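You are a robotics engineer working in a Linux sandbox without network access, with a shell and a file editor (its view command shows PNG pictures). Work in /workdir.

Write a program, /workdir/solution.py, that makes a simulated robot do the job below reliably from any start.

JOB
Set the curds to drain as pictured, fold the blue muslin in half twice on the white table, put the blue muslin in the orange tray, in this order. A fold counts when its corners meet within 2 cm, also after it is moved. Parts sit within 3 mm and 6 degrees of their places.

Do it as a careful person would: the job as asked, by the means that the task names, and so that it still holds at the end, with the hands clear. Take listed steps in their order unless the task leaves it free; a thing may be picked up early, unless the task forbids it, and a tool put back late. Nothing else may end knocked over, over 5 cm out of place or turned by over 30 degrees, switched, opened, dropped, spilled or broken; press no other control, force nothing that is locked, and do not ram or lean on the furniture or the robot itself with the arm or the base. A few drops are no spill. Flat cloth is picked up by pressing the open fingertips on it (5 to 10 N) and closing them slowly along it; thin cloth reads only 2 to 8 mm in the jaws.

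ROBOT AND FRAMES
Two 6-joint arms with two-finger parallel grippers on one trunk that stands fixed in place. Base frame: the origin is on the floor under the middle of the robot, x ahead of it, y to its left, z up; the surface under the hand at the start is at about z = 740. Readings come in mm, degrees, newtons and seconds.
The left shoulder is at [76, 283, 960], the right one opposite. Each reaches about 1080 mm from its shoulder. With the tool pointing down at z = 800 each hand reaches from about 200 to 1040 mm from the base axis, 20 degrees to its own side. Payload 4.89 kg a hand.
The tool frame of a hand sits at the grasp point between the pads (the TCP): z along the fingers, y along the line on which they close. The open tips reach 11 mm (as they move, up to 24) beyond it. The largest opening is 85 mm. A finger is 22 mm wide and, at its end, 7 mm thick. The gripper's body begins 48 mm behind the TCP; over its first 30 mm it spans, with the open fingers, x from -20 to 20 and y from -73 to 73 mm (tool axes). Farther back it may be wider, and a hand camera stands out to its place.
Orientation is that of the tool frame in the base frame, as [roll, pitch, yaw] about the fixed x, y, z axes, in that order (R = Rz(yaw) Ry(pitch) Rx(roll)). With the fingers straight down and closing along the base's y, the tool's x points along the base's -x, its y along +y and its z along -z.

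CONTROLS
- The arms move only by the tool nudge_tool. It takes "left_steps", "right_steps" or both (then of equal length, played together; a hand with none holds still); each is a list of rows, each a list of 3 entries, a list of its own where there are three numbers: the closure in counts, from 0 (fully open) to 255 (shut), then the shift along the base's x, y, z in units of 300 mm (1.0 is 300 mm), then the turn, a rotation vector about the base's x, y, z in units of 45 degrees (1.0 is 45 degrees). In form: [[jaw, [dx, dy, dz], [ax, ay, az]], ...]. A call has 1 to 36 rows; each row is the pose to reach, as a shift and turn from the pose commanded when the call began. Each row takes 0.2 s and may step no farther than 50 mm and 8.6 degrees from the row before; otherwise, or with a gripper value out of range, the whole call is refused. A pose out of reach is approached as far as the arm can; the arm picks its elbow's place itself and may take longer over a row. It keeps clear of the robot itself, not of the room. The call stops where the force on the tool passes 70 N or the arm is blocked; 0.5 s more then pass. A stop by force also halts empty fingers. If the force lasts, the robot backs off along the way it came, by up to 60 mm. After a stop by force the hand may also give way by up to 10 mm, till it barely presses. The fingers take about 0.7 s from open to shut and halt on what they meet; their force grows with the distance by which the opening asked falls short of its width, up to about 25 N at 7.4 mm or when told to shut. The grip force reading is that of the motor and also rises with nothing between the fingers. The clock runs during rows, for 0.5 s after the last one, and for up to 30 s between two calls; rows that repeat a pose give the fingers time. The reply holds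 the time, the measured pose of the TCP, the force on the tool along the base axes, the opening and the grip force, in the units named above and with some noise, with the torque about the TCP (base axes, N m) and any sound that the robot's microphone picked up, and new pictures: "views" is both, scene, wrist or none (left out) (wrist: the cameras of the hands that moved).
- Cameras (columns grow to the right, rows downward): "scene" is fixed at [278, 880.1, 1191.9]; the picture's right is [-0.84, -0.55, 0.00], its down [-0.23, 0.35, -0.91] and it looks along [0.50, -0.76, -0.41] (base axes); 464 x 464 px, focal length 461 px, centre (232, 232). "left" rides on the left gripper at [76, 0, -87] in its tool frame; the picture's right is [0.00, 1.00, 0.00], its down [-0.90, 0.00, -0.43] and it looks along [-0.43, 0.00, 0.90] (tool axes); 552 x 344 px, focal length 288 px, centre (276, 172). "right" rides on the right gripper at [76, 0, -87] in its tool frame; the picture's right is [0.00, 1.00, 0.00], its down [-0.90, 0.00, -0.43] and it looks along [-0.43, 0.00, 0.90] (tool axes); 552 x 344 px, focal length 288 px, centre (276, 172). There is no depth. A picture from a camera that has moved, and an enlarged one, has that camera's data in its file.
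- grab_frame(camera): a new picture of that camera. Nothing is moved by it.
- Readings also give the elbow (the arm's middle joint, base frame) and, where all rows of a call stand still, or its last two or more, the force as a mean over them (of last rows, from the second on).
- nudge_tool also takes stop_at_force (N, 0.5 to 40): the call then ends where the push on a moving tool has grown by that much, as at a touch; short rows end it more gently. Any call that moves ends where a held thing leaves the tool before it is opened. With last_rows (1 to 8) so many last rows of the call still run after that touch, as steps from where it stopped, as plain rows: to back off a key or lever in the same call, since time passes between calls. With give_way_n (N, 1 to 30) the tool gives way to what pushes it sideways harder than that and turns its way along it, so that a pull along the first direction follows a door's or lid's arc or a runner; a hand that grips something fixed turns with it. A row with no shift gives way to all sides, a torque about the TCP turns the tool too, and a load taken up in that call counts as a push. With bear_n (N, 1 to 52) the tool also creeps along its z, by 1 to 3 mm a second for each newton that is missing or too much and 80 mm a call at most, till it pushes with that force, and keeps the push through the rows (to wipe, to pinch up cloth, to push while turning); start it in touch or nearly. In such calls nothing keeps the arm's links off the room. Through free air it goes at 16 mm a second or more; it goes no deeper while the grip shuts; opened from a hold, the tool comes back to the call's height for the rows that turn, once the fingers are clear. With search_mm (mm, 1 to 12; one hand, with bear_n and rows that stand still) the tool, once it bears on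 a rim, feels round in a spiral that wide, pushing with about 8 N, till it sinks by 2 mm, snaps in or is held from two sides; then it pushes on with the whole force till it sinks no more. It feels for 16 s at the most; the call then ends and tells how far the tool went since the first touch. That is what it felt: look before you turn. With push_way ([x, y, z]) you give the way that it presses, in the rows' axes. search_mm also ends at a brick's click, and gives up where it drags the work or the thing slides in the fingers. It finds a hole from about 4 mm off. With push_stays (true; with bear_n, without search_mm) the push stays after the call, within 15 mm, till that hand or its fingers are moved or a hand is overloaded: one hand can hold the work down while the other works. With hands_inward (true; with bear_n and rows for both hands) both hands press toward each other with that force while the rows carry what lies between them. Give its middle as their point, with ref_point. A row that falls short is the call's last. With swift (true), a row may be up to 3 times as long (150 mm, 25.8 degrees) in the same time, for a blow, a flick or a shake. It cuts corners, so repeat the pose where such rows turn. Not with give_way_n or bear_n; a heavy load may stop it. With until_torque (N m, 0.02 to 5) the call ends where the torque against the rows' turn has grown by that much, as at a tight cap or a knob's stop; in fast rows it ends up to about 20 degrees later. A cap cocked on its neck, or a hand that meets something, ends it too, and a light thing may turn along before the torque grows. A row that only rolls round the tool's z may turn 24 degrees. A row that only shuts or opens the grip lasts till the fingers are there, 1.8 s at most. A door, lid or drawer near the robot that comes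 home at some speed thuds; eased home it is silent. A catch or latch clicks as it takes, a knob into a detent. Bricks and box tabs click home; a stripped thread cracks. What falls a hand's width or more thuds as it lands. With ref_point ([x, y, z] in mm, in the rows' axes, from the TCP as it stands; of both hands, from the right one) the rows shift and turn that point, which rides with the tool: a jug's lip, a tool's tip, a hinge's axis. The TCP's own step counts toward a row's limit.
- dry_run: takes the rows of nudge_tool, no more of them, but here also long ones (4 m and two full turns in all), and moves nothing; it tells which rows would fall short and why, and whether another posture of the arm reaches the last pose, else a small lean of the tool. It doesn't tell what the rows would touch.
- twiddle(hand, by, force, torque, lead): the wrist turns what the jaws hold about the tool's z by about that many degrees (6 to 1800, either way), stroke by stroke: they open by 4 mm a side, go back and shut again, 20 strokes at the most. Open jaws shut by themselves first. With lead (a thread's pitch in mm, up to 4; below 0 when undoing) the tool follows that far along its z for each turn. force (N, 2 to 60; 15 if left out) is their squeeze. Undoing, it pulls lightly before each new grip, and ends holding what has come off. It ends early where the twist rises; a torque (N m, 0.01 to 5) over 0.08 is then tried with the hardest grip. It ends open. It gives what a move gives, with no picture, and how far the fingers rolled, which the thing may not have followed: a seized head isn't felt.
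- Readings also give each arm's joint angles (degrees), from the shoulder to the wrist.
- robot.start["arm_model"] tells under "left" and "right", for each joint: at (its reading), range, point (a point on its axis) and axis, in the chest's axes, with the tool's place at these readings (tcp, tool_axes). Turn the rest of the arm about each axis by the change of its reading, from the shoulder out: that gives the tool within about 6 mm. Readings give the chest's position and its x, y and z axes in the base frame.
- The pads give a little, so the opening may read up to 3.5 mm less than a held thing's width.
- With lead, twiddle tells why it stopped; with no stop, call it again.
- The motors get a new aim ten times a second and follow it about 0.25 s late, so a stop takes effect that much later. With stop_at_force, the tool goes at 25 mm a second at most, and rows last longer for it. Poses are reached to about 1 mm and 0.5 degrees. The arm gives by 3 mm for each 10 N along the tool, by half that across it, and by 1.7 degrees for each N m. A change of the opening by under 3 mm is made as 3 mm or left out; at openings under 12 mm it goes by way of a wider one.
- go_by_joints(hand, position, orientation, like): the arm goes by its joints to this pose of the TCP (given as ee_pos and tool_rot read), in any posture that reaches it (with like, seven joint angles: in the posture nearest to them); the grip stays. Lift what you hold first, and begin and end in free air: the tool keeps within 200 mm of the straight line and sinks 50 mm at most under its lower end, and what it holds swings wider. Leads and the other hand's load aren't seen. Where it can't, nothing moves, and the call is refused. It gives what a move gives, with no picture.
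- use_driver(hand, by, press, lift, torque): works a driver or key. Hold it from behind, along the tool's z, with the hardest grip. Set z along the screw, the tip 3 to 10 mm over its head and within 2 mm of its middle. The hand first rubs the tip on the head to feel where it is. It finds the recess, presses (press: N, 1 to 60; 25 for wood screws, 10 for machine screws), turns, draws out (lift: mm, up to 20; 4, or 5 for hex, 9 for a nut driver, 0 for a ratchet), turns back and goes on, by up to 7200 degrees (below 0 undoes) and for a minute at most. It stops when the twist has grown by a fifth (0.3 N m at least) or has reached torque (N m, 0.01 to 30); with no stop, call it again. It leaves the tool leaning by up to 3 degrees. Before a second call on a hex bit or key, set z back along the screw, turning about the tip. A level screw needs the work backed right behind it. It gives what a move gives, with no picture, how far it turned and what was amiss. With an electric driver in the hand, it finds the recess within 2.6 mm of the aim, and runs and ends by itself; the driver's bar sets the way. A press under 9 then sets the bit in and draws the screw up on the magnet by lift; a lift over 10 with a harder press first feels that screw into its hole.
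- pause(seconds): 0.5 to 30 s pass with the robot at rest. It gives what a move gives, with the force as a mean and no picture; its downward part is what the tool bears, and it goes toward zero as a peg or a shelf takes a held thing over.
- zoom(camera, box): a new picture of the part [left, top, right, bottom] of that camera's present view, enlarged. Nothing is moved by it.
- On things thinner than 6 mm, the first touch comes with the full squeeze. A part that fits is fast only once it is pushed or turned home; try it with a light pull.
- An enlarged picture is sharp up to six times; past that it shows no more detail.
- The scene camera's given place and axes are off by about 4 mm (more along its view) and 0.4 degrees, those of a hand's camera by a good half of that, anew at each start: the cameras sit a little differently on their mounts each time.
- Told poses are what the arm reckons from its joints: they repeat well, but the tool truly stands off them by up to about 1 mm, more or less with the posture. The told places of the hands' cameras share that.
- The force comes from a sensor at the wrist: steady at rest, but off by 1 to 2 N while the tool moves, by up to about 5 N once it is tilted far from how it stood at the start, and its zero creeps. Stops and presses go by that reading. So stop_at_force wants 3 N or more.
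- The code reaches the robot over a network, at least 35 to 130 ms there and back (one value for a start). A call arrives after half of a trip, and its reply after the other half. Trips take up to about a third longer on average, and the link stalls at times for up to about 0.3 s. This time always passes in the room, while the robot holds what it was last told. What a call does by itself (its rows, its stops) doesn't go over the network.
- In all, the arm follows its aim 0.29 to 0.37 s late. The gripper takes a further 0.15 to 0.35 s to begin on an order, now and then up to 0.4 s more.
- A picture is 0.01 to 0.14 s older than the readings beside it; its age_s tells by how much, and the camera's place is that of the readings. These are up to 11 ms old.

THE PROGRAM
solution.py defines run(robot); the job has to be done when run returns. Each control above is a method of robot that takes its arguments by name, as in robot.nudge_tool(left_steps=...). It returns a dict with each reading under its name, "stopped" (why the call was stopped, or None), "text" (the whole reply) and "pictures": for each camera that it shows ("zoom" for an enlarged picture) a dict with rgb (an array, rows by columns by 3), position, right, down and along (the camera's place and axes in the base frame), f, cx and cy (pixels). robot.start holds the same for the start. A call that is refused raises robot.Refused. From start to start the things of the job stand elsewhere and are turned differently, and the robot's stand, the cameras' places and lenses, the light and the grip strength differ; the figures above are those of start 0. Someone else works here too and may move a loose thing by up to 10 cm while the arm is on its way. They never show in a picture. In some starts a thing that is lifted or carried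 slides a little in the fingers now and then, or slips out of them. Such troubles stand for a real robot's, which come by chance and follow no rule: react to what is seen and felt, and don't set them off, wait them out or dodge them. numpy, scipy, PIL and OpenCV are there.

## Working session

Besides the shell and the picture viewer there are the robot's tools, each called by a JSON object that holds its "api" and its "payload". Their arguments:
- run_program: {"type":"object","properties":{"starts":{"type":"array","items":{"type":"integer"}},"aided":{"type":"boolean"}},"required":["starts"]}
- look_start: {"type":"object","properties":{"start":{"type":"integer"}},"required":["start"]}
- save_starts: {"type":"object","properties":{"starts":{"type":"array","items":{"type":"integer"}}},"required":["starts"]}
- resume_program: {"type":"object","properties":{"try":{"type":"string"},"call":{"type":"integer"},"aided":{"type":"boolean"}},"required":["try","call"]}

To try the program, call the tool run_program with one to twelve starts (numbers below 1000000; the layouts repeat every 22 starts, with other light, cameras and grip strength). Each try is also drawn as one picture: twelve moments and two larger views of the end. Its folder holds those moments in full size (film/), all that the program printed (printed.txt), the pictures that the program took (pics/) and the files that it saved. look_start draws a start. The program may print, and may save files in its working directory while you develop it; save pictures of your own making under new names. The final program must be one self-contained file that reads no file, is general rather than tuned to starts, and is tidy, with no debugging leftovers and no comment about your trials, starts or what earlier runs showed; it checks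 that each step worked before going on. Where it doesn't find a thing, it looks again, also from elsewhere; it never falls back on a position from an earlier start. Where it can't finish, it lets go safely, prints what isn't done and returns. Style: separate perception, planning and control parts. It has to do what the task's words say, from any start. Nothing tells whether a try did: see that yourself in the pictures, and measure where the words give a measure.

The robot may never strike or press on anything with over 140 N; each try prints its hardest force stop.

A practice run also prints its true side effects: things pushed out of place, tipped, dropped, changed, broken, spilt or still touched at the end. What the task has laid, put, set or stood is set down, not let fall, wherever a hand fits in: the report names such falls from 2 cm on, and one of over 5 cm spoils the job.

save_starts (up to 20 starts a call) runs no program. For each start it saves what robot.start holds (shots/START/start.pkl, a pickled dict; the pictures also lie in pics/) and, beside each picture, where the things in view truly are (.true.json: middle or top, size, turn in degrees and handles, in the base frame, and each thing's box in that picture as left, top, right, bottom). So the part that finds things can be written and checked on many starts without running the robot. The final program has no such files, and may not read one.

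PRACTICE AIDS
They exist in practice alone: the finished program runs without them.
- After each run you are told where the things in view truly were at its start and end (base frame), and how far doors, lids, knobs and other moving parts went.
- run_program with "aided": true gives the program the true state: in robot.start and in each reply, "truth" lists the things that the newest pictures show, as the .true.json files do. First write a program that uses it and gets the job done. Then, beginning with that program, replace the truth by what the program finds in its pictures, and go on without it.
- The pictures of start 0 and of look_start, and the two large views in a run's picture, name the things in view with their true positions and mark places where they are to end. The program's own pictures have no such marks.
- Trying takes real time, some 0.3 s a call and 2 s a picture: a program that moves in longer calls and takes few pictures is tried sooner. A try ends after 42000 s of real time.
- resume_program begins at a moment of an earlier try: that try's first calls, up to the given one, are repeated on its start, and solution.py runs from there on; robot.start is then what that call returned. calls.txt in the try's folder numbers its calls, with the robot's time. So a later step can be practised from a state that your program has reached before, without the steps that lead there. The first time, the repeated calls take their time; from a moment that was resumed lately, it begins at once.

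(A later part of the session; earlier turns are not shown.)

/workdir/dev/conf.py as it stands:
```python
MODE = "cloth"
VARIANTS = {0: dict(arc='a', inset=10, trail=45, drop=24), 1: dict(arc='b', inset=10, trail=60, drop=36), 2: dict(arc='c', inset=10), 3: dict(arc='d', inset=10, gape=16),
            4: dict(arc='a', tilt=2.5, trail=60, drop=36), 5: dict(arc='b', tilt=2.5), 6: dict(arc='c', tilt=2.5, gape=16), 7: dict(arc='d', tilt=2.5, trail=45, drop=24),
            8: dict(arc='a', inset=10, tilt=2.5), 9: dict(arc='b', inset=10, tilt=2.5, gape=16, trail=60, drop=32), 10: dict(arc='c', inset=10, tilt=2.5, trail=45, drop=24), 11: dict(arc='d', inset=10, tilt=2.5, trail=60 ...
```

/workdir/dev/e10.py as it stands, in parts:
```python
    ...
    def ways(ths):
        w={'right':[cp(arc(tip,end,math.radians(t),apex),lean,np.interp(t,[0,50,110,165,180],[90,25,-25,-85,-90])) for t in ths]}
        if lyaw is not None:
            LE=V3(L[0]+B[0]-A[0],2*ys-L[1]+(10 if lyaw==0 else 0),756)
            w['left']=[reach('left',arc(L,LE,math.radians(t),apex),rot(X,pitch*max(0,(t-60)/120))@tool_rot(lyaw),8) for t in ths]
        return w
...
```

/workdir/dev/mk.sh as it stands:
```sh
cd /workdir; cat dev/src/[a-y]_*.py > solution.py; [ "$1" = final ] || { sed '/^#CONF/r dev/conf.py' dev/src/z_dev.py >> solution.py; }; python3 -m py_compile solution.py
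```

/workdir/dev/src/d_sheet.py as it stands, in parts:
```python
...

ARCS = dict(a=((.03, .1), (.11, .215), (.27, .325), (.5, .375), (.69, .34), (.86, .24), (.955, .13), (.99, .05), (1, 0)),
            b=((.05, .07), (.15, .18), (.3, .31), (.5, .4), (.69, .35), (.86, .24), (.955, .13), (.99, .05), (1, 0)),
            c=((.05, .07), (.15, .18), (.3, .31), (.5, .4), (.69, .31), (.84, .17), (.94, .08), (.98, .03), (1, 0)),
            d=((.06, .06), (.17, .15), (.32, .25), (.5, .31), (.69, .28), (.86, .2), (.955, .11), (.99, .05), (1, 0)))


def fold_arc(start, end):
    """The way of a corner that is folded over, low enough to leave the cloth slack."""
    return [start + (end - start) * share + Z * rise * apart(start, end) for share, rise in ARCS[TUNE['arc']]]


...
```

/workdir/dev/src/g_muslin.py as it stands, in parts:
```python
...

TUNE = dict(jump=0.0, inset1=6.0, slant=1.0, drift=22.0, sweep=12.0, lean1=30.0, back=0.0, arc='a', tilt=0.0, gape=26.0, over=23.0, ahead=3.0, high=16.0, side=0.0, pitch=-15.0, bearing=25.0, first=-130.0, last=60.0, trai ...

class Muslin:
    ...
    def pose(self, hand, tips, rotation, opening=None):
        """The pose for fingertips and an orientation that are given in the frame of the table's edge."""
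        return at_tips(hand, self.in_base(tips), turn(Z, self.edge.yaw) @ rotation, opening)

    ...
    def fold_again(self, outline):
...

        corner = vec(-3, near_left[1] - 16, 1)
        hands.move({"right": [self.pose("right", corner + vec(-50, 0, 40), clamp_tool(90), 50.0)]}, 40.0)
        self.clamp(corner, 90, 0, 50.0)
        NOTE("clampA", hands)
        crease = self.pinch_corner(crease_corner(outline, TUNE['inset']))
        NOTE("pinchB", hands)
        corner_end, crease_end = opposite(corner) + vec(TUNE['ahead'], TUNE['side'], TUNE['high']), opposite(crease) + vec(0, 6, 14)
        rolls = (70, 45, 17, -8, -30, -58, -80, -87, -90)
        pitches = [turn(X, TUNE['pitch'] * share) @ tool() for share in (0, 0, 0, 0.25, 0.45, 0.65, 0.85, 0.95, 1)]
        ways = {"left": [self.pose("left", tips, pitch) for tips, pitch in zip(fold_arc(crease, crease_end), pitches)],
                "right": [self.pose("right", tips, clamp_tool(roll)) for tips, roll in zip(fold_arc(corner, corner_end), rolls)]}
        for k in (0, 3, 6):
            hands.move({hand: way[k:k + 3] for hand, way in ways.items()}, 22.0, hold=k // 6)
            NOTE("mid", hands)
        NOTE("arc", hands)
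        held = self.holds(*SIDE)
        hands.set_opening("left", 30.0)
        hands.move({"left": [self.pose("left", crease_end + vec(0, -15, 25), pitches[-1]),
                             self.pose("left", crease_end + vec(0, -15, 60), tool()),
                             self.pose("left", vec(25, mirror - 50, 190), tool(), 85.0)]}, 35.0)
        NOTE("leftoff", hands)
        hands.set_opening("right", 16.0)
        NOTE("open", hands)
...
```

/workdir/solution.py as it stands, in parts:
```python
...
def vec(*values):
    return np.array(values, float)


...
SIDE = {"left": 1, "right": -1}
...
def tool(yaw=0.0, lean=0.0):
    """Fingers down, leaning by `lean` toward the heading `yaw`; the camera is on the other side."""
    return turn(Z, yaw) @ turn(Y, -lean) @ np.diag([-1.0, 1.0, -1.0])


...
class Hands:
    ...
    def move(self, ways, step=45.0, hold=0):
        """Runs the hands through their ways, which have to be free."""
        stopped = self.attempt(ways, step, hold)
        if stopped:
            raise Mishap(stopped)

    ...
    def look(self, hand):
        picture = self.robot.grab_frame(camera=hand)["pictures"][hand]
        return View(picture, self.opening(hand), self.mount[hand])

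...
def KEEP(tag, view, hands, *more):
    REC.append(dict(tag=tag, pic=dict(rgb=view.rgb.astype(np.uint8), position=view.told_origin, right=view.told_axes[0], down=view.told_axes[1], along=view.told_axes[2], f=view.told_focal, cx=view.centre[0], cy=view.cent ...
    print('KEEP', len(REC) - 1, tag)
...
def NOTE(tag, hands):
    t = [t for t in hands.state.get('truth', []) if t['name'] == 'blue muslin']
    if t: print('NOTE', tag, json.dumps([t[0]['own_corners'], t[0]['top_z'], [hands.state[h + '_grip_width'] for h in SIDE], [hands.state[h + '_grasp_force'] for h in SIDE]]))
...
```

```bash
cd /workdir; cat dev/src/d_plan.py dev/src/f_press.py dev/src/c_map.py
```

```text
# ------------------------------------------------------------------ planning

# A pose of the TCP, with the opening to reach there (None keeps the opening).
Pose = namedtuple("Pose", "position rotation opening", defaults=(None,))
Post = namedtuple("Post", "place radius top")
Grasp = namedtuple("Grasp", "pick_yaw place_yaw lean")
SIDE = {"left": 1, "right": -1}
HOVER = 125.0
FINGER_GAP = 6.0
CLAMP_LEAN = 60.0
SHUT_TIPS = 24.0
# A part is carried less high over the table than over other things: having slid, it still clears them.
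OVER_TABLE, OVER_THINGS = 10.0, 16.0


def tool(yaw=0.0, lean=0.0):
    """Fingers down, leaning by `lean` toward the heading `yaw`; the camera is on the other side."""
    return turn(Z, yaw) @ turn(Y, -lean) @ np.diag([-1.0, 1.0, -1.0])


def tip_length(opening):
    """How far the fingertips reach beyond the TCP."""
    return math.sqrt(57.15 ** 2 - (opening / 2 - 4.8) ** 2) - 32.0


def spare_reach(hand, position, rotation):
    """By how much the arm could stretch farther than this pose needs."""
    wrist = position - 242.1 * rotation[:, 2] - vec(60, 420 * SIDE[hand], 960)
    swing = math.atan2(wrist[1], wrist[0]) + SIDE[hand] * math.asin(min(1.0, 134 / math.hypot(*wrist[:2])))
    normal = vec(-math.sin(swing), math.cos(swing), 0)
    forearm_end = wrist - 100 * unit(np.cross(rotation[:, 2], normal))
    return 817 - np.linalg.norm(forearm_end - normal * (forearm_end @ normal))


def yaw_of(rotation):
    return heading(-rotation[:, 0])


def upright(yaw):
    """The axes, as rows, of a part that stands upright under a hand with this yaw."""
    return turn(Z, yaw + 180).T


class Hold(namedtuple("Hold", "foot frame")):
    """A part's foot and axes in the frame of the tool that holds it."""

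    @classmethod
    def meant(cls, kind, lean):
        spec, rotation = KINDS[kind], tool(0, lean)
        rise = spec.pads - spec.tips - 11 * math.sin(math.radians(lean))
        depth = tip_length(spec.width) - rise / math.cos(math.radians(lean))
        return cls(depth * Z - spec.pads * Z @ rotation, upright(0) @ rotation)

    def slid(self, kind, seat):
        """This hold after the part has moved in the fingers as `measure_held` tells it."""
        pads, tilt = KINDS[kind].pads * Z, turn(Y, -seat[2]).T
        return Hold(self.foot + (pads - pads @ tilt + seat[1] * Z - seat[0] * X) @ self.frame, tilt @ self.frame)

    def pose_for(self, foot, yaw, opening=None):
        """The pose of the hand in which the part stands upright at `foot`."""
        rotation = upright(yaw).T @ self.frame
        return Pose(foot - rotation @ self.foot, rotation, opening)

    def part_at(self, pose):
        return pose.position + pose.rotation @ self.foot, self.frame @ pose.rotation.T


def posts_of(part):
    """A part as upright cylinders that the hand must keep clear of."""
    foot = part.foot
    if part.kind == "bar":
        return [Post(foot + toward(part.direction) * along, 18.0, foot[2] + 12) for along in np.linspace(-94, 94, 13)]
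    if part.kind == "follower":
        return [Post(foot, 25.0, foot[2] + 5), Post(foot, 12.0, foot[2] + 20), Post(foot, 7.0, foot[2] + 60)]
    spec = KINDS[part.kind]
    return [Post(foot, spec.width / 2, foot[2] + (20 if part.kind == "weight" else 60))]


def hand_points(opening):
    """Points on the outside of the fingers, the knuckles and the camera, in the tool's frame."""
    tip, half = tip_length(opening), opening / 2
    points = [(x, side * y, z) for x in (-11, 0, 11) for side in (-1, 1)
              for y, z in ((half, tip), (half + 8, tip), (half + 18, tip - 30), (min(half + 38, 75), tip - 45))]
    return np.array(points + [(x, y, -78) for x in (55, 77, 99) for y in (-22, 0, 22)], float)


def gaps_to(points, posts):
    """For each point and post the gap as seen from above, and the point's height over the post's top."""
    places, radii, tops = (np.array(column) for column in zip(*posts))
    return np.linalg.norm(points[..., None, :2] - places[:, :2], axis=-1) - radii, points[..., 2:] - tops


def clearance(pose, opening, posts):
    """The least gap between the posts and a hand that is lowered into the pose."""
    return np.maximum(*gaps_to(pose.position + hand_points(opening) @ pose.rotation.T, posts)).min()


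def choose_grasp(part, goal, posts):
    """The hand's yaw for picking and placing and its lean, the same for both, so that the part stays upright."""
    spec = KINDS[part.kind]

    def best_yaw(thing, hold, rise, opening):
        yaws = np.arange(-90, 91, 10.0)
        if part.kind == "bar":
            yaws = [yaw for yaw in thing.direction + 180 * np.arange(-2, 3) if abs(yaw) < 125]
        costs = [(math.inf, 0.0)]
        for yaw in yaws:
            pose = hold.pose_for(thing.foot, yaw)
            if spare_reach("left", pose.position + rise * Z, pose.rotation) > 6:
                costs.append((12 * max(0.0, 8 - clearance(pose, opening, posts)) + 0.1 * abs(yaw), yaw))
        return min(costs)

    options = []
    for lean in np.arange(0, 37, 3.0):
        hold = Hold.meant(part.kind, lean)
        pick = best_yaw(part, hold, HOVER, spec.width + 2 * FINGER_GAP)
        place = best_yaw(goal, hold, 75.0, spec.width + 8)
        options.append((pick[0] + place[0] + 0.6 * lean, Grasp(pick[1], place[1], lean)))
    total, grasp = min(options)
    if total == math.inf:
        raise Trouble(f"the {part.kind} is out of reach")
    return grasp


def carry_way(kind, hold, start, end, yaws, posts):
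    """Poses that carry a part from over `start` to over `end`: low, and around other things rather than over them."""
    spec = KINDS[kind]
    body = np.vstack([circle(12) * (25.0 if kind == "follower" else spec.width / 2), 0 * Z])
    if kind == "bar":
        body = np.array([(x, y, 0) for x in np.linspace(-106, 106, 11) for y in (-15, 15)])
    hand = (hand_points(spec.width) - hold.foot) @ hold.frame.T
    shares = np.linspace(0, 1, 25)
    headings = yaws[0] + (yaws[1] - yaws[0]) * shares
    frames = np.array([upright(yaw) for yaw in headings])

    def lowest(track, points):
        gap, over = gaps_to((track * vec(1, 1, 0))[:, None] + points @ frames, posts)
        return np.where(gap < 7, OVER_THINGS - over, 0).max(axis=(1, 2))

    tracks = []
    for bow in itertools.product(np.linspace(-120, 120, 7), repeat=2):
        bend = (start + end) / 2 + vec(*bow, 0) * 1.5
        track = np.outer((1 - shares) ** 2, start) + np.outer(2 * shares * (1 - shares), bend) + np.outer(shares ** 2, end)
        strides = np.linalg.norm(np.gradient(track[:, :2], axis=0), axis=1)
        astray = max(0.0, track[:, 0].max() - max(start[0], end[0]), min(start[0], end[0]) - track[:, 0].min())
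        under = np.maximum(lowest(track, body) - TABLE, 0)
        tracks.append((strides @ (1 + 6 * (under > 0) + under / 10) + 20 * astray, track, np.cumsum(strides)))
    _, track, distance = min(tracks, key=lambda option: option[0])
    need = np.maximum(lowest(track, np.vstack([body, hand])), TABLE + OVER_TABLE + 3 * shares)
    need[0], need[-1] = max(need[0], start[2] + OVER_TABLE), max(need[-1], end[2])
    heights = (need - 2 * np.maximum(np.abs(distance[:, None] - distance) - 14, 0)).max(1)
    heights = np.minimum(np.maximum.accumulate(heights), np.maximum.accumulate(heights[::-1])[::-1])
    return [hold.pose_for(level(point, z), yaw) for point, z, yaw in zip(track, heights, headings)]


# ------------------------------------------------------- the job: curd press

def hull(shape, foot):
    rim = foot + circle(8) * (shape.radius + 5)
    return np.vstack([rim + shape.low * Z, rim + shape.high * Z])


class Press:
    """Builds the curd press with the left hand: moulds, followers, bar, weights."""

    VIEWPOINTS = ((vec(780, 400, 1035), -90), (vec(780, 230, 1035), -90), (vec(780, 250, 1035), 90))
    OTHER_VIEWPOINTS = ((vec(780, 60, 1035), 90), (vec(660, 250, 1035), 0), (vec(780, 100, 1035), -90))
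    AREA = (vec(830, 250, TABLE), 290.0)

    def __init__(self, hands):
        self.hands = hands
        self.rings = {}
        self.loose = []
        self.placed = []

    def view_from(self, position, rotation):
        self.hands.travel("left", Pose(position, rotation, 85.0), 895.0)
        return self.hands.look("left")

    def survey(self, viewpoints):
        return [self.view_from(position, tool(yaw)) for position, yaw in viewpoints]

    def close_up(self, view, shape, foot):
        """An enlarged view of a shape and the exact place of its foot (None if it does not fit)."""
        close = self.hands.enlarge("left", view, hull(shape, foot))
        return close, refine_round(close, shape, foot)

    def locate_rings(self, views):
        """Finds the plate's rings and, by seeing them from three sides, the camera's true place."""
        more = (self.view_from(position, tool(yaw)) for position, yaw in self.OTHER_VIEWPOINTS)
        rough = next(filter(None, (find_plate(view, *self.AREA) for view in itertools.chain(views, more))), None)
        if not rough:
            raise Trouble("the plate with the rings was not found")
        middle = np.mean(list(rough.values()), axis=0)
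        sightings = []
        for yaw, back, z in ((90, -15, 900), (0, 45, 930), (-90, -15, 900)):
            view = self.view_from(level(middle - toward(yaw) * back, z), tool(yaw))
            for colour in COLOURS:
                for foot, _ in find_round([view], RING[colour], rough[colour], 12, 1.5, 0.3)[:1]:
                    close, foot = self.close_up(view, RING[colour], foot)
                    if foot is not None:
                        sightings.append((close, colour, foot))
        self.hands.mount["left"], self.rings = calibrate(sightings)

    def take_stock(self, views):
        for view in views:
            view.remount(self.hands.mount["left"])
        self.loose = [part for kind in KINDS for part in find_parts(views, kind, *self.AREA)
                      if all(apart(part.foot, other.foot) > 45 for other in self.placed)]

    def goals(self):
        """Every part's place, in the order of the leaflet."""
        row = sorted(self.rings.values(), key=lambda ring: -ring[0])
        places = [(colour + " mould", self.rings[colour]) for colour in COLOURS]
        places += [("follower", ring) for ring in row] + [("bar", row[1])] + [("weight", ring) for ring in row]
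        return [Part(kind, level(ring, KINDS[kind].seat), heading(row[0] - row[2])) for kind, ring in places]

    def posts(self, but):
        rings = sorted(self.rings.values(), key=lambda ring: ring[0])
        plate = [Post(ring, 34.0, TABLE + 20) for ring in rings]
        plate += [Post(place, 44.0, TABLE + 8) for place in np.linspace(rings[0], rings[2], 9)]
        return plate + [post for part in self.loose + self.placed if part is not but for post in posts_of(part)]

    def sharpen(self, view, part):
        """The part with its exact place, or None."""
        if part.kind != "bar":
            foot = self.close_up(view, KINDS[part.kind].outline, part.foot)[1]
            return None if foot is None else part._replace(foot=foot)
        holes = [self.close_up(view, BAR_HOLE, part.foot + toward(part.direction) * PITCH * k)[1] for k in (-1, 0, 1)]
        if any(hole is None for hole in holes):
            return None
        return Part("bar", holes[1], heading(holes[2] - holes[0]))

    def sight(self, goal):
        """Goes over the loose part that is nearest to the goal and measures it from there."""
        stock = [part for part in self.loose if part.kind == goal.kind]
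        if not stock:
            raise Mishap(f"no {goal.kind} is in sight")
        known = min(stock, key=lambda part: apart(part.foot, goal.foot))
        grasp = choose_grasp(known, goal, self.posts(known))
        rise = HOVER + (35 if goal.kind == "bar" else 0)
        view = self.view_from(*Hold.meant(goal.kind, grasp.lean).pose_for(known.foot + rise * Z, grasp.pick_yaw)[:2])
        seen = [part for part in find_parts([view], goal.kind, known.foot, 20, 1.5) if apart(part.foot, known.foot) < 12]
        part = self.sharpen(view, seen[0]) if seen else None
        if part is None:
            raise Mishap(f"the {goal.kind} is not where it was")
        self.loose = [part if other is known else other for other in self.loose]
        return part, choose_grasp(part, goal, self.posts(part)) if goal.kind == "bar" else grasp

    def holds(self, kind):
        return abs(self.hands.opening("left") - KINDS[kind].width + 0.5) < 3.5

    def seat_in_hand(self, kind, meant):
        """How the part sits in the fingers, as `measure_held` tells it."""
        if not self.holds(kind):
            raise Mishap(f"the {kind} is not in the fingers")
        view = self.hands.look("left")
        foot, frame = meant.part_at(self.hands.pose("left"))
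        if kind != "bar":
            view = self.hands.enlarge("left", view, foot + held_edges(kind)[:, :3] * 1.25 @ frame - 10 * frame[2])
        seat, match = measure_held(view, kind, foot, frame)
        KEEP("held " + kind, view, self.hands, foot, frame); print("HELD", kind, seat, round(match, 2))
        return seat if match > 0.25 else None

    def take(self, part, grasp):
        """Grips the part where it stands. Returns what the camera reads for a part that sits as meant."""
        hands, spec, meant = self.hands, KINDS[part.kind], Hold.meant(part.kind, grasp.lean)
        pick = meant.pose_for(part.foot, grasp.pick_yaw, spec.width + 2 * FINGER_GAP)
        hands.move({"left": [pick._replace(position=pick.position + rise * Z) for rise in (70, 35)]})
        if hands.attempt({"left": [pick]}, 5.0, stop_at_force=6) and hands.pose("left").position[2] > pick.position[2] + 4:
            raise Mishap(f"the fingers met something on their way to the {part.kind}")
        hands.set_opening("left", spec.width - 10)
        seat = self.seat_in_hand(part.kind, meant)
        return seat if seat is not None and np.all(np.abs(seat) < vec(3, 4.5, 3)) else np.zeros(3)

    def lower(self, hold, foot, yaw):
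        """Lowers the held part till it rests. Returns how high its foot then is over `foot`."""
        self.hands.attempt({"left": [hold.pose_for(foot - 14 * Z, yaw)]}, 2.2, stop_at_force=8)
        return hold.part_at(self.hands.pose("left"))[0][2] - foot[2]

    def insert(self, goal, grasp, zero):
        """Lowers the held part into its place; where it catches on the rim, feels round for the way in."""
        hands, kind, yaw = self.hands, goal.kind, grasp.place_yaw
        meant, entry = Hold.meant(kind, grasp.lean), KINDS[kind].entry
        hold = meant
        for attempt in range(3):
            seat = self.seat_in_hand(kind, meant)
            if seat is not None:
                seat = seat - zero
                hold = meant.slid(kind, seat * (np.abs(seat) > (vec(1.5, 0, 3) if attempt == 0 else vec(0, 0, 2))))
            hands.move({"left": [hold.pose_for(level(goal.foot, entry + 7), yaw)]}, 20.0, hold=1)
            height = self.lower(hold, goal.foot, yaw)
            print("DEPTH", kind, round(height, 1))
            if height > 4.5 and attempt > 0 and self.holds(kind):
                hands.attempt({"left": [hands.pose("left")]}, hold=2, bear_n=9, search_mm=5, push_way=[0, 0, -1])
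                height = self.lower(hold, level(hold.part_at(hands.pose("left"))[0], goal.foot[2]), yaw)
                print("DEPTH2", kind, round(height, 1))
            if not self.holds(kind):
                raise Mishap(f"the {kind} left the fingers")
            if abs(height) <= 4.5:
                return
            hands.shift("left", (entry + 14 - goal.foot[2] - height) * Z, 10.0)
        raise Mishap(f"the {kind} does not go into its place")

    def let_go(self, kind):
        hands = self.hands
        hands.set_opening("left", max(KINDS[kind].width, hands.opening("left")) + 8)
        here = hands.pose("left")
        clear = here.position + 60 * Z
        back = clear + 50 * Z - 25 * toward(yaw_of(here.rotation))
        hands.move({"left": [Pose(clear, here.rotation), Pose(back, here.rotation, 85.0)]}, 35.0, hold=1)

    def put_back(self, part, grasp):
        """Returns a held part to the spot that it was taken from."""
        hold = Hold.meant(part.kind, grasp.lean)
        foot, yaws = hold.part_at(self.hands.pose("left"))[0], (yaw_of(self.hands.pose("left").rotation), grasp.pick_yaw)
        self.hands.attempt({"left": carry_way(part.kind, hold, foot, part.foot + 22 * Z, yaws, self.posts(part))}, 30.0)
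        self.lower(hold, part.foot, grasp.pick_yaw)

    def is_filled(self, goal):
        for yaw, lean in ((0, 12), (-45, 12)):
            view = self.view_from(*Hold.meant(goal.kind, lean).pose_for(goal.foot + 110 * Z - 25 * toward(yaw), yaw)[:2])
            if shows_in_place(view, goal):
                return True
        return False

    def transfer(self, goal):
        """One try at bringing a part to its place."""
        part, grasp = self.sight(goal)
        print("PART", part, grasp)
        try:
            zero = self.take(part, grasp)
            above = level(goal.foot, KINDS[goal.kind].entry + OVER_THINGS)
            way = carry_way(goal.kind, Hold.meant(goal.kind, grasp.lean), part.foot, above, grasp[:2], self.posts(part))
            self.hands.move({"left": way}, 30.0, hold=1)
            self.insert(goal, grasp, zero)
        except Mishap:
            if self.holds(goal.kind):
                self.put_back(part, grasp)
            raise
        finally:
            self.let_go(goal.kind)
        view = self.hands.look("left"); KEEP("check " + goal.kind, view, self.hands, tuple(goal))
        if not shows_in_place(view, goal):
            raise Mishap(f"the {goal.kind} does not show in its place")
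        self.loose = [other for other in self.loose if other is not part]

    def fill(self, goal):
        for attempt in range(6):
            try:
                self.transfer(goal)
                self.placed.append(goal)
                return
            except Mishap as mishap:
                print(f"Trying again: {mishap}")
            filled = self.is_filled(goal)
            if filled:
                self.placed.append(goal)
            self.take_stock(self.survey(self.VIEWPOINTS + (self.OTHER_VIEWPOINTS if attempt > 0 else ())))
            if filled:
                return
        raise Trouble(f"a {goal.kind} could not be put in its place")

    def build(self):
        views = self.survey(self.VIEWPOINTS)
        self.locate_rings(views)
        self.take_stock(views)
        print("RINGS", self.rings, self.hands.mount["left"], len(self.loose))
        for goal in self.goals():
            self.fill(goal)


def from_above(views, image_of, middle, reach):
    """The places of a level square in steps of a millimetre, and what each view shows there (NaN if nothing)."""
    ticks = np.arange(-reach, reach + 1.0)
    places = middle + ticks[:, None, None] * X + ticks[:, None] * Y
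    layers = []
    for view in views:
        pixels = view.project(places)
        layers.append(np.where(view.shows(pixels), view.sample(image_of(view), pixels), np.nan))
    return places, np.array(layers)


def find_patch(views, colour, middle, reach):
    """The outline of the largest patch of a colour on the level of `middle` (None if there is none),
    and whether all of it is in sight."""
    places, layers = from_above(views, lambda view: view.mask(colour), middle, reach)
    seen = np.isfinite(layers).sum(0)
    patch = (np.nansum(layers, axis=0) > 0.5 * seen).astype(np.uint8)
    patch = cv2.morphologyEx(patch, cv2.MORPH_OPEN, np.ones((3, 3)))
    contours = cv2.findContours(patch, cv2.RETR_EXTERNAL, cv2.CHAIN_APPROX_NONE)[0]
    if not contours or max(map(cv2.contourArea, contours)) < 2000:
        return None, False
    columns, rows = max(contours, key=cv2.contourArea)[:, 0].T
    return places[rows, columns], ndimage.binary_erosion(seen > 0, iterations=3)[rows, columns].all()


def box_of(outline):
    """The smallest rectangle around an outline, with a yaw of at most 45 degrees."""
    centre, size, angle = cv2.minAreaRect(outline[:, :2].astype(np.float32))
    quarters = round(angle / 90)
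    return Box(vec(*centre, outline[0, 2]), vec(*size)[::-1 if quarters % 2 else 1], angle - 90 * quarters)


def corners_of(outline, yaw=0.0):
    """The corners of a four-sided outline: near left, near right, far right, far left."""
    corners = []
    for diagonal in (135, 225, 315, 45):
        extent = outline @ toward(yaw + diagonal)
        corners.append(outline[extent > extent.max() - 1.0].mean(0))
    return np.array(corners)


def find_table_edge(views, beside):
    """The table's edge between the robot and a place on the table, or None."""
    places, layers = from_above(views, lambda view: view.rgb.mean(2) / view.rgb.max(), level(beside, TABLE) - 160 * X, 160)
    steps = ndimage.gaussian_filter(layers, (0, 1.5, 3.0), order=(0, 1, 0))
    steps = np.abs(np.nan_to_num(steps))
    points = np.vstack([places[step.argmax(0), np.arange(step.shape[1])][step.max(0) > 0.02] for step in steps])
    best = np.zeros(0, bool)
    for first, second in itertools.combinations(points[::max(1, len(points) // 25)], 2):
        if apart(first, second) > 50:
            on_line = np.abs((points - first) @ np.cross(unit(second - first), Z)) < 1.5
            best = on_line if on_line.sum() > best.sum() else best
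    if best.sum() < 120:
        return None
    slope, offset = np.polyfit(points[best, 1], points[best, 0], 1)
    return Edge(vec(offset, 0, TABLE), -math.degrees(math.atan(slope)))


def find_tray(views, middle, reach):
    """The tray's rim, or None."""
    outline, _ = find_patch(views, "orange", level(middle, TABLE + TRAY_HEIGHT), reach)
    box = None if outline is None else box_of(outline)
    return box if box and np.abs(box.size - TRAY_SIDE).max() < 18 else None
```

```bash
cd /workdir; ls runs | tail -30; python3 dev/st.py 021 fold1,clampA,pinchB,arc,leftoff,open,fold2,clamp4,hang,laid,gape,end; tail -8 runs/022_start11/log.txt; grep -n '^#' runs/022_start11/log.txt | tail -8
```

```text
019_start8
019_start9
020_start0
020_start1
020_start2
020_start3
021_start0
021_start1
021_start10
021_start11
021_start2
021_start3
021_start4
021_start5
021_start6
021_start7
021_start8
021_start9
022_start0
022_start1
022_start10
022_start11
022_start2
022_start3
022_start4
022_start5
022_start6
022_start7
022_start8
022_start9
0: {inset1=3} | fold1 A(-14,34,0) B(-18,-269,-4) dA(-7,7,1) dB(-5,8,0) | clampA B+(0,0) w2.0 | pinchB B+(2,0) w8.4 | arc *28* e(6,10,24) | leftoff *27* e(6,10,22) | open *24* e(5,8,18) | fold2 *15* e(4,6,4) B(-16,-4) dA(-2,-8,-6) dB(-5,6,-1) | clamp4 *12* e(2,4,-2) w3.5 | hang *14* e(-2,3,-6) w2.9 | laid *13* e(-2,6,-3) | end *16* e(2,8,3) top771
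1: {inset1=6, jump=8} | fold1 A(-14,34,0) B(-18,-268,-5) dA(-5,8,1) dB(-5,7,2) | clampA B+(0,0) w2.0 | pinchB B+(4,0) w2.0 | arc *29* e(10,0,26) | leftoff *29* e(12,-4,24) | open *41* e(17,-6,25) | fold2 *43* e(19,-14,16) B(-24,-4) dA(-15,-18,-31) dB(-3,7,1) | clamp4 *34* e(16,-19,-2) w3.2 | hang *249* e(4,-4,-117) w2.3 | laid *250* e(100,64,2) | end *260* e(106,72,6) top791
2: {inset1=9, jump=8} | fold1 A(-14,34,0) B(-18,-268,-5) dA(-6,5,1) dB(-3,5,4) | clampA B+(0,0) w2.0 | pinchB B+(2,1) w4.0 | arc *32* e(9,9,26) | leftoff *32* e(10,10,26) | open *27* e(8,7,21) | fold2 *16* e(5,5,8) B(-18,-6) dA(-4,-2,-6) dB(-4,4,4) | clamp4 *8* e(3,2,0) w4.0 | hang *10* e(-4,2,-6) w2.8 | laid *9* e(-3,3,-4) | end *16* e(0,9,4) top767
3: {inset1=19} | fold1 A(-14,32,0) B(-18,-270,-4) dA(-9,5,1) dB(-3,4,2) | clampA B+(0,1) w2.0 | pinchB B+(2,2) w6.4 | arc *26* e(12,-4,22) | leftoff *28* e(12,-4,22) | open *23* e(9,-5,17) | fold2 *14* e(6,-6,2) B(-16,0) dA(-9,-1,-4) dB(-3,3,1) | clamp4 *12* e(4,-6,0) w3.2 | hang *12* e(4,2,-2) w2.8 | laid *10* e(4,2,-1) | end *16* e(6,8,3) top765
4: {inset1=0, drift=20, trail=0} | fold1 A(-12,36,0) B(-20,-266,-6) dA(-9,5,1) dB(-3,4,5) | clampA B+(0,0) w2.0 | pinchB B+(4,3) w4.8 | arc *27* e(12,-4,23) | leftoff *27* e(12,-4,23) | open *22* e(10,-6,18) | fold2 *16* e(7,-6,5) B(-19,-4) dA(-8,0,-3) dB(-2,3,1) | clamp4 *13* e(6,-8,0) w3.6 | hang *13* e(7,-2,-4) w2.9 | laid *13* e(8,-4,-2) | end *19* e(12,4,3) top768
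5: {inset1=6, lean1=25, drift=24} | fold1 A(-16,35,-2) B(-22,-268,-8) dA(-5,6,1) dB(-2,5,4) | clampA B+(0,1) w2.0 | pinchB B+(2,2) w2.3 | arc *33* e(10,9,27) | leftoff *35* e(10,8,30) | open *33* e(8,6,27) | fold2 *16* e(6,4,8) B(-23,-10) dA(-3,-3,-4) dB(-2,5,3) | clamp4 *13* e(0,2,2) w4.0 | hang *13* e(-4,1,0) w3.2 | laid *13* e(-4,1,2) | end *15* e(-4,6,3) top771
6: {inset1=6, sweep=8, trail=45} | fold1 A(-10,34,0) B(-17,-268,-3) dA(-9,6,2) dB(-4,5,0) | clampA B+(0,0) w2.1 | pinchB B+(3,2) w2.5 | arc *25* e(10,-6,20) | leftoff *25* e(10,-8,20) | open *19* e(6,-6,14) | fold2 *12* e(4,-6,3) B(-16,-2) dA(-7,-2,-3) dB(-3,3,1) | clamp4 *11* e(3,-6,2) w3.6 | hang *12* e(3,-8,1) w2.9 | laid *11* e(3,-6,0) | end *13* e(4,-6,2) top767 | TRAYMOVED
7: {inset1=19, jump=8, lean1=25} | fold1 A(-16,33,-1) B(-20,-269,-6) dA(-5,6,0) dB(-1,4,4) | clampA B+(0,0) w2.0 | pinchB B+(4,2) w7.5 | arc *32* e(12,4,26) | leftoff *33* e(12,5,28) | open *28* e(10,4,22) | fold2 *15* e(8,2,8) B(-22,-6) dA(-1,-5,-2) dB(-2,5,5) | clamp4 *9* e(6,1,-2) w3.7 | hang *10* e(3,0,-8) w2.7 | laid *9* e(3,2,-6) | end *15* e(8,8,2) top773
8: {inset1=3, lean1=40, high=12} | fold1 A(-16,33,-2) B(-21,-270,-6) dA(-3,6,1) dB(-2,5,5) | clampA B+(0,0) w2.0 | pinchB B+(4,1) w8.4 | arc *28* e(10,10,20) | leftoff *28* e(12,10,20) | open *34* e(3,7,30) | fold2 *19* e(8,6,10) B(-24,-12) dA(0,-3,-5) dB(-2,4,3) | clamp4 *20* e(0,0,2) w3.5 | hang *21* e(2,0,-2) w3.2 | laid *21* e(2,0,1) | end *17* e(12,7,3) top772
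9: {inset1=6, over=32, drop=10} | fold1 A(-18,34,-3) B(-22,-268,-8) dA(-7,7,0) dB(-6,6,1) | clampA B+(0,0) w2.2 | pinchB B+(2,1) w6.7 | arc *32* e(4,8,28) | leftoff *33* e(2,8,29) | open *26* e(2,6,24) | fold2 *14* e(0,3,6) B(-18,-8) dA(-7,-6,-10) dB(-6,4,1) | clamp4 *9* e(-2,1,2) w3.7 | hang *10* e(-1,2,0) w3.3 | laid *9* e(-1,2,2) | end *13* e(1,4,2) top765 | TRAYMOVED
10: {inset1=9, sweep=6, trail=0} | fold1 A(-12,34,0) B(-16,-269,-2) dA(-7,7,1) dB(-3,6,1) | clampA B+(0,0) w2.0 | pinchB B+(2,1) w7.1 | arc *28* e(6,10,23) | leftoff *27* e(5,11,22) | open *21* e(4,8,17) | fold2 *12* e(2,6,4) B(-14,-2) dA(-5,-5,-5) dB(-3,4,0) | clamp4 *8* e(1,4,0) w3.6 | hang *10* e(-4,1,-3) w2.7 | laid *9* e(-4,0,-3) | end *17* e(-4,8,3) top769
11: {inset1=6, over=29, jump=8, high=24} | fold1 A(-18,34,-2) B(-22,-268,-8) dA(-5,6,1) dB(-3,7,3) | clampA B+(0,0) w1.9 | pinchB B+(3,4) w2.9 | arc *40* e(8,9,34) | leftoff *39* e(8,8,34) | open *38* e(5,8,32) | fold2 *20* e(2,6,14) B(-18,-6) dA(-6,2,-5) dB(-5,5,5) | clamp4 *12* e(-3,5,1) w3.8 | hang *15* e(-10,2,0) w3.2 | laid *15* e(-9,1,2) | end *13* e(-8,6,4) top771
                         self.pose("left", crease_end + vec(0, -15, 60), tool()),
                         ^^^^^^^^^^^^^^^^^^^^^^^^^^^^^^^^^^^^^^^^^^^^^^^^^^^^^^^^
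                         self.pose("left", vec(25, mirror - 50, 190), tool(), 85.0)]}, 35.0)
                         ^^^^^^^^^^^^^^^^^^^^^^^^^^^^^^^^^^^^^^^^^^^^^^^^^^^^^^^^^^^^^^^^^^^
  File "solution.py", line 738, in move
    raise Mishap(stopped)
<run_path>.Mishap: the left hand fell short

58:#48 85.8 left [722.9, -77.3, 814.5] [-179.7, 0.1, -179.7] F [-6.1, 0.8, 0.5] w 1.9 23.1  
59:#48 85.8 right [577.4, -66.3, 824.8] [-153.6, 56.2, -148.2] F [7.3, 1.1, -2.1] w 1.9 23.3  
62:#49 88.7 left [722.9, -182.9, 817.3] [-170.3, -0.4, -179.6] F [-8.4, -1.9, 0.4] w 1.9 23.0  
63:#49 88.7 right [578.1, -214.7, 821.5] [124.0, 27.5, 108.0] F [9.1, 3.7, -2.4] w 1.9 23.0  
66:#50 90.6 left [721.9, -208.7, 776.8] [-164.8, 0.0, 180.0] F [-10.5, -4.0, 1.7] w 1.9 22.6  
67:#50 90.6 right [578.7, -253.5, 767.8] [119.9, -0.3, 90.6] F [12.0, 5.9, -0.9] w 2.6 23.0  
71:#51 93.9 left [717.3, -210.4, 776.6] [-164.7, -0.8, -180.0] F [-0.4, 0.5, 0.3] w 30.1 0.1  
72:#52 96.2 left [636.1, -161.1, 955.3] [-179.9, 1.5, -180.0] F [-0.1, 1.1, 0.5] w 85.1 0.1  
```

```bash
cd /workdir; python3 dev/st.py 022 fold1,pinchB,mid,arc,leftoff,open,fold2,clamp4,hang,laid,gape,end; cat dev/src/b_see.py | head -90
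```

```text
0: {arc=a, inset=10, trail=45, drop=24} | fold1 A(-11,36,0) B(-18,-266,-4) dA(-4,6,2) dB(0,5,5) | pinchB B+(2,1) w7.9 | B+(3,-8) | B+(3,-10) | B+(2,-10) | arc *30* e(5,12,23) | leftoff *31* e(4,12,24) | open *28* e(2,11,19) | fold2 *18* e(0,8,7) B(-15,-6) dA(-1,-7,-7) dB(-2,4,3) | clamp4 *11* e(0,6,0) w2.9 | hang *13* e(-4,5,-4) w3.3 | laid *11* e(-4,6,0) | gape *12* e(-2,8,0) | end *15* e(0,8,3) top773
1: {arc=b, inset=10, trail=60, drop=36} | fold1 A(-14,35,0) B(-20,-268,-4) dA(-4,6,1) dB(-1,5,5) | pinchB B+(3,0) w8.7 | B+(0,-11) | B+(1,-12) | B+(-2,-11) | arc *51* e(10,12,46) | leftoff *53* e(9,12,46) | open *47* e(8,10,41) | fold2 *34* e(8,8,26) B(-22,-26) dA(-1,-7,-6) dB(-4,4,3) | clamp4 *39* e(-11,3,20) w3.2 | hang *39* e(-3,14,16) w2.9 | laid *37* e(-6,0,21) | gape *54* e(13,10,25) | end *24* e(11,10,10) top764 | TRAYMOVED
2: {arc=c, inset=10} | fold1 A(-13,34,0) B(-17,-268,-4) dA(-4,7,1) dB(-2,6,5) | pinchB B+(2,2) w5.2 | B+(2,-6) | B+(2,-9) | B+(0,-9) | arc *31* e(10,11,24) | leftoff *31* e(9,11,24) | open *27* e(6,12,18) | fold2 *19* e(5,11,6) B(-18,-4) dA(-4,-4,-2) dB(-2,4,5) | clamp4 *14* e(4,10,-3) w4.0 | hang *14* e(4,6,-8) w2.8 | laid *13* e(6,7,-4) | gape *17* e(10,7,-4) | end *21* e(13,6,2) top767 | TRAYMOVED
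3: {arc=d, inset=10, gape=16} | fold1 A(-12,32,0) B(-17,-270,-4) dA(-4,7,1) dB(-2,6,4) | pinchB B+(2,0) w7.1 | B+(-6,-22) | B+(-8,-20) | B+(-11,-18) | arc *44* e(20,18,30) | leftoff *43* e(20,18,31) | open *36* e(14,15,27) | fold2 *32* e(14,13,19) B(-29,-13) dA(-5,3,-6) dB(-2,5,4) | clamp4 *19* e(3,8,-3) w3.2 | hang *18* e(2,5,-8) w2.8 | laid *20* e(5,6,-3) | gape *19* e(12,5,-6) | end *28* e(20,15,2) top769
4: {arc=a, tilt=2.5, trail=60, drop=36} | fold1 A(-12,36,0) B(-18,-266,-4) dA(-5,5,1) dB(0,4,5) | pinchB B+(4,3) w2.3 | B+(4,-3) | B+(3,-3) | B+(2,-2) | arc *28* e(6,2,24) | leftoff *28* e(6,2,24) | open *23* e(3,2,19) | fold2 *11* e(1,0,6) B(-16,-6) dA(-5,-2,-8) dB(1,4,1) | clamp4 *5* e(0,0,2) w3.6 | hang *4* e(0,1,0) w2.9 | laid *4* e(0,0,2) | gape *6* e(5,2,2) | end *12* e(4,3,2) top771 | TRAYMOVED
5: {arc=b, tilt=2.5} | fold1 A(-12,35,0) B(-18,-267,-4) dA(-5,6,1) dB(-1,4,5) | pinchB B+(4,4) w2.0 | B+(0,-11) | B+(0,-12) | B+(2,-15) | arc *36* e(4,20,24) | leftoff *35* e(4,20,24) | open *31* e(1,18,21) | fold2 *27* e(-2,18,14) B(-17,-4) dA(-9,4,-1) dB(-2,3,5) | clamp4 *26* e(-4,20,-4) w3.2 | hang *27* e(1,20,-7) w2.9 | laid *25* e(4,20,-2) | gape *22* e(6,16,-2) | end *26* e(10,20,4) top768
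6: {arc=c, tilt=2.5, gape=16} | fold1 A(-12,34,0) B(-18,-269,-4) dA(-5,6,1) dB(-2,6,5) | pinchB B+(4,4) w2.1 | B+(4,-10) | B+(4,-10) | B+(0,-10) | arc *31* e(8,13,24) | leftoff *31* e(8,12,24) | open *29* e(4,13,20) | fold2 *17* e(3,11,5) B(-20,-4) dA(-1,-5,-3) dB(-1,3,3) | clamp4 *14* e(2,10,-2) w3.2 | hang *15* e(-2,8,-8) w2.9 | laid *14* e(2,10,-2) | gape *16* e(4,10,-4) | end *20* e(8,12,2) top774
7: {arc=d, tilt=2.5, trail=45, drop=24} | fold1 A(-12,32,0) B(-16,-270,-4) dA(-3,6,1) dB(-1,7,4) | pinchB B+(4,2) w4.4 | B+(0,-16) | B+(0,-16) | B+(0,-14) | arc *34* e(7,16,25) | leftoff *33* e(7,14,25) | open *28* e(5,12,19) | fold2 *21* e(4,11,8) B(-18,-6) dA(-1,-5,-8) dB(-2,5,3) | clamp4 *16* e(2,9,-4) w3.1 | hang *17* e(-2,6,-9) w2.7 | laid *16* e(-2,10,-4) | gape *20* e(0,12,-4) | end *22* e(2,14,4) top771
8: {arc=a, inset=10, tilt=2.5} | fold1 A(-14,33,0) B(-19,-270,-4) dA(-5,6,1) dB(0,5,5) | pinchB B+(4,1) w6.7 | B+(4,-6) | B+(3,-6) | B+(3,-8) | arc *31* e(8,10,24) | leftoff *31* e(6,10,24) | open *29* e(4,8,23) | fold2 *17* e(0,7,12) B(-16,-4) dA(-6,5,-3) dB(-1,3,5) | clamp4 *16* e(-2,8,0) w4.1 | hang *16* e(-2,8,-2) w3.2 | laid *16* e(-2,9,1) | gape *14* e(1,8,0) | end *19* e(2,12,1) top767
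9: {arc=b, inset=10, tilt=2.5, gape=16, trail=60, drop=32} | fold1 A(-12,34,0) B(-18,-268,-4) dA(-4,6,1) dB(-1,5,5) | pinchB B+(2,2) w3.3 | B+(2,-7) | B+(2,-10) | B+(1,-8) | arc *31* e(6,13,24) | leftoff *32* e(4,13,24) | open *26* e(2,12,18) | fold2 *17* e(1,10,6) B(-16,-6) dA(-2,-4,-5) dB(0,4,2) | clamp4 *13* e(1,10,-2) w3.3 | hang *15* e(-5,6,-6) w3.0 | laid *14* e(-4,9,-1) | gape *12* e(-2,8,-2) | end *16* e(0,11,2) top785 | TRAYMOVED
10: {arc=c, inset=10, tilt=2.5, trail=45, drop=24} | fold1 A(-10,34,0) B(-16,-268,-4) dA(-5,6,2) dB(-1,5,4) | pinchB B+(1,3) w2.4 | B+(0,-10) | B+(0,-12) | B+(0,-11) | arc *31* e(8,13,24) | leftoff *32* e(8,12,24) | open *28* e(6,13,20) | fold2 *18* e(4,11,7) B(-17,-5) dA(-4,-1,-4) dB(-2,3,4) | clamp4 *14* e(3,11,-3) w3.6 | hang *14* e(0,8,-9) w2.7 | laid *13* e(4,10,-4) | gape *17* e(8,10,-4) | end *20* e(11,10,2) top771 | TRAYMOVED
11: {arc=d, inset=10, tilt=2.5, trail=60, drop=36} | fold1 A(-12,34,0) B(-18,-268,-4) dA(-5,7,1) dB(-1,6,5) | pinchB B+(3,2) w1.9 | B+(3,-2) | B+(2,0) | B+(-2,2) | arc *24* e(10,1,20) | <<run_path>.Mishap: the left hand fell short>
# ---------------------------------------------------------------- perception

# Hue range and least saturation of each colour, after white balance.
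HUES = {"red": (-14, 15, 0.33), "orange": (19, 32, 0.56), "wood": (27, 40, 0.28),
        "yellow": (40, 56, 0.33), "green": (90, 150, 0.17), "blue": (195, 226, 0.28)}


class View:
    """A picture of a hand camera with the geometry to relate it to the room."""

    def __init__(self, picture, opening, mount=np.zeros(7)):
        self.rgb = np.asarray(picture["rgb"], np.float32)
        self.told_origin = np.array(picture["position"], float)
        self.told_axes = np.array([picture[name] for name in ("right", "down", "along")], float)
        self.told_focal = picture["f"]
        self.centre = vec(picture["cx"], picture["cy"])
        self.opening = opening
        self.masks = {}
        self.remount(mount)

    def remount(self, mount):
        """Applies the camera's shift (mm) and turn (degrees) on its mount and its lens's error (percent)."""
        self.origin = self.told_origin + mount[:3] @ self.told_axes
        self.axes = Rotation.from_rotvec(mount[3:6], degrees=True).as_matrix() @ self.told_axes
        self.focal = self.told_focal * (1 + mount[6] / 100)

    def project(self, points):
        local = (np.asarray(points) - self.origin) @ self.axes.T
        return self.centre + self.focal * local[..., :2] / np.maximum(local[..., 2:], 1.0)

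    def rays(self, pixels):
        return (np.asarray(pixels) - self.centre) / self.focal @ self.axes[:2] + self.axes[2]

    def on_level(self, pixels, z):
        rays = self.rays(pixels)
        return self.origin + rays * (z - self.origin[2]) / rays[..., 2:]

    def shows(self, pixels):
        """Whether pixels lie in the picture and are not hidden by the fingers."""
        size = vec(*self.rgb.shape[1::-1])
        slope = (pixels - self.centre) / self.focal
        hidden = (slope[..., 1] > 0.07) & (np.abs(slope[..., 0]) > (self.opening / 2 - 2) / 137)
        return np.all((pixels > 2) & (pixels < size - 2), axis=-1) & ~hidden

    @staticmethod
    def sample(image, pixels):
        return ndimage.map_coordinates(image, [pixels[..., 1] - 0.5, pixels[..., 0] - 0.5], order=1, mode="nearest")

    def mask(self, colour):
        """1 where the picture has that colour, else 0."""
        if not self.masks:
            smooth = cv2.GaussianBlur(self.rgb, (0, 0), 0.7)
            pixels = smooth[::4, ::4].reshape(-1, 3)
            grey = pixels[np.ptp(pixels, axis=1) <= 0.2 * pixels.max(1) + 1]
            grey = grey if len(grey) > 200 else np.full((1, 3), pixels.max())
            white = np.median(grey[grey.sum(1) >= np.percentile(grey.sum(1), 70)], axis=0)
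            balanced = smooth / white.astype(np.float32)
            hue, saturation, value = cv2.split(cv2.cvtColor(balanced, cv2.COLOR_RGB2HSV))
            hue = (hue + 60) % 360 - 60
            for name, (first, last, least) in HUES.items():
                self.masks[name] = (hue > first) & (hue < last) & (saturation > least) & (value > 0.15)
            blueness = balanced[..., 2] - balanced[..., 0]
            fringe = ndimage.binary_dilation(self.masks["blue"], iterations=2)
            self.masks["blue"] |= fringe & (blueness > 0.45 * ndimage.maximum_filter(blueness, 7))
            self.masks["shade"] = value < 0.58
            self.masks["black"] = value < 0.45
            self.masks["dark"] = (value < 0.52) & (saturation < 0.26) | (value < 0.15)
            self.masks["pale"] = (value > 0.56) & (saturation < 0.17)
        return self.masks[colour].astype(np.float32)


def outline_match(view, shape, feet):
    """How well the outline of a shape standing at each of the feet shows in a view (1 at best),
    and the share of that outline which is in sight."""
    spokes = circle(16)
    facing_away = (feet - view.origin) @ spokes.T + shape.radius > 0
    centres = feet[:, None] + np.where(facing_away, shape.high, shape.low)[..., None] * Z

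    blur = np.maximum(1.0, 0.95 * np.linalg.norm(feet - view.origin, axis=1) / view.focal)[:, None, None]

    def at(gap):
        return view.project(centres + spokes * (shape.radius + gap))

    own = view.mask(shape.colour)
    seen = view.shows(at(-2.5)) & view.shows(at(3.0))
    if shape.within:
        around = np.minimum(*(view.sample(view.mask(shape.within), at(gap)) for gap in (4.0, 5.5)))
        unbroken = np.sort(np.where(seen, around, 1.0), axis=1)[:, :4].mean(1, keepdims=True)
        match = view.sample(own, at(-3.5)) * unbroken
    else:
```

```bash
cd /workdir; python3 - <<'E'
import re
p='dev/src/d_sheet.py'; s=open(p).read()
a=s.index('ARCS = dict('); b=s.index('def fold_arc')
s=s[:a]+'''ARCS = dict(a=((.03, .1), (.11, .215), (.27, .325), (.5, .375), (.69, .34), (.86, .24), (.955, .13), (.99, .05), (1, 0)),
            e=((.01, .1), (.07, .23), (.22, .35), (.48, .4), (.69, .35), (.86, .24), (.955, .13), (.99, .05), (1, 0)),
            f=((.0, .1), (.04, .23), (.17, .37), (.45, .43), (.69, .36), (.86, .24), (.955, .13), (.99, .05), (1, 0)))


'''+s[b:]
open(p,'w').write(s)
p='dev/src/g_muslin.py'; s=open(p).read()
s=s.replace("ahead=3.0, high=16.0, side=0.0","ahead=1.0, high=16.0, side=-3.0, rolls=(70, 45, 17, -8, -30, -58, -80, -87, -90)")
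s=s.replace("last=60.0, trail=50.0","last=60.0, trail=38.0").replace("drop=28.0","drop=12.0").replace("gape=26.0","gape=22.0")
s=s.replace("rolls = (70, 45, 17, -8, -30, -58, -80, -87, -90)","rolls = TUNE['rolls']")
s=s.replace('''        for k in (0, 3, 6):
            hands.move({hand: way[k:k + 3] for hand, way in ways.items()}, 22.0, hold=k // 6)
            NOTE("mid", hands)
''','''        for k, n in ((0, 4), (4, 5), (5, 9)):
            hands.move({hand: way[k:n] for hand, way in ways.items()}, 22.0, hold=1)
            NOTE("mid", hands)
            if n < 9:
                for hand in SIDE: KEEP("mid%d %s" % (n, hand), hands.look(hand), hands, outline, tuple(self.edge))
''')
s=s.replace('''                             self.pose("left", crease_end + vec(0, -15, 60), tool()),
                             self.pose("left", vec(25, mirror - 50, 190), tool(), 85.0)]}, 35.0)''','''                             self.pose("left", crease_end + vec(0, -15, 60), tool()),
                             self.pose("left", vec(70, mirror + 20, 190), tool(), 85.0)]}, 35.0)''')
open(p,'w').write(s)
open('dev/conf.py','w').write('''MODE = "cloth"
SLOW = (82, 62, 30, -3, -30, -58, -80, -87, -90)
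VARIANTS = {0: dict(arc='a', rolls=SLOW), 1: dict(arc='e'), 2: dict(arc='f'), 3: dict(arc='e', rolls=SLOW),
            4: dict(arc='f', rolls=SLOW), 5: dict(arc='e', trail=45), 6: dict(arc='f', trail=45, last=52), 7: dict(arc='e', rolls=SLOW, drop=9),
            8: dict(arc='f', rolls=SLOW, drop=9, trail=30), 9: dict(arc='e', gape=14, trail=45, last=52), 10: dict(arc='f', gape=14), 11: dict(arc='a', rolls=SLOW, trail=45, drop=16)}
''')
E
sh dev/mk.sh; grep -n "TUNE =" solution.py
```

```text
1012:TUNE = dict(jump=0.0, inset1=6.0, slant=1.0, drift=22.0, sweep=12.0, lean1=30.0, back=0.0, arc='a', tilt=0.0, gape=22.0, over=23.0, ahead=1.0, high=16.0, side=-3.0, rolls=(70, 45, 17, -8, -30, -58, -80, -87, -90), pitch=-15.0, bearing=25.0, first=-130.0, last=60.0, trail=38.0, wide=60.0, inset=16.0, drop=12.0)
```

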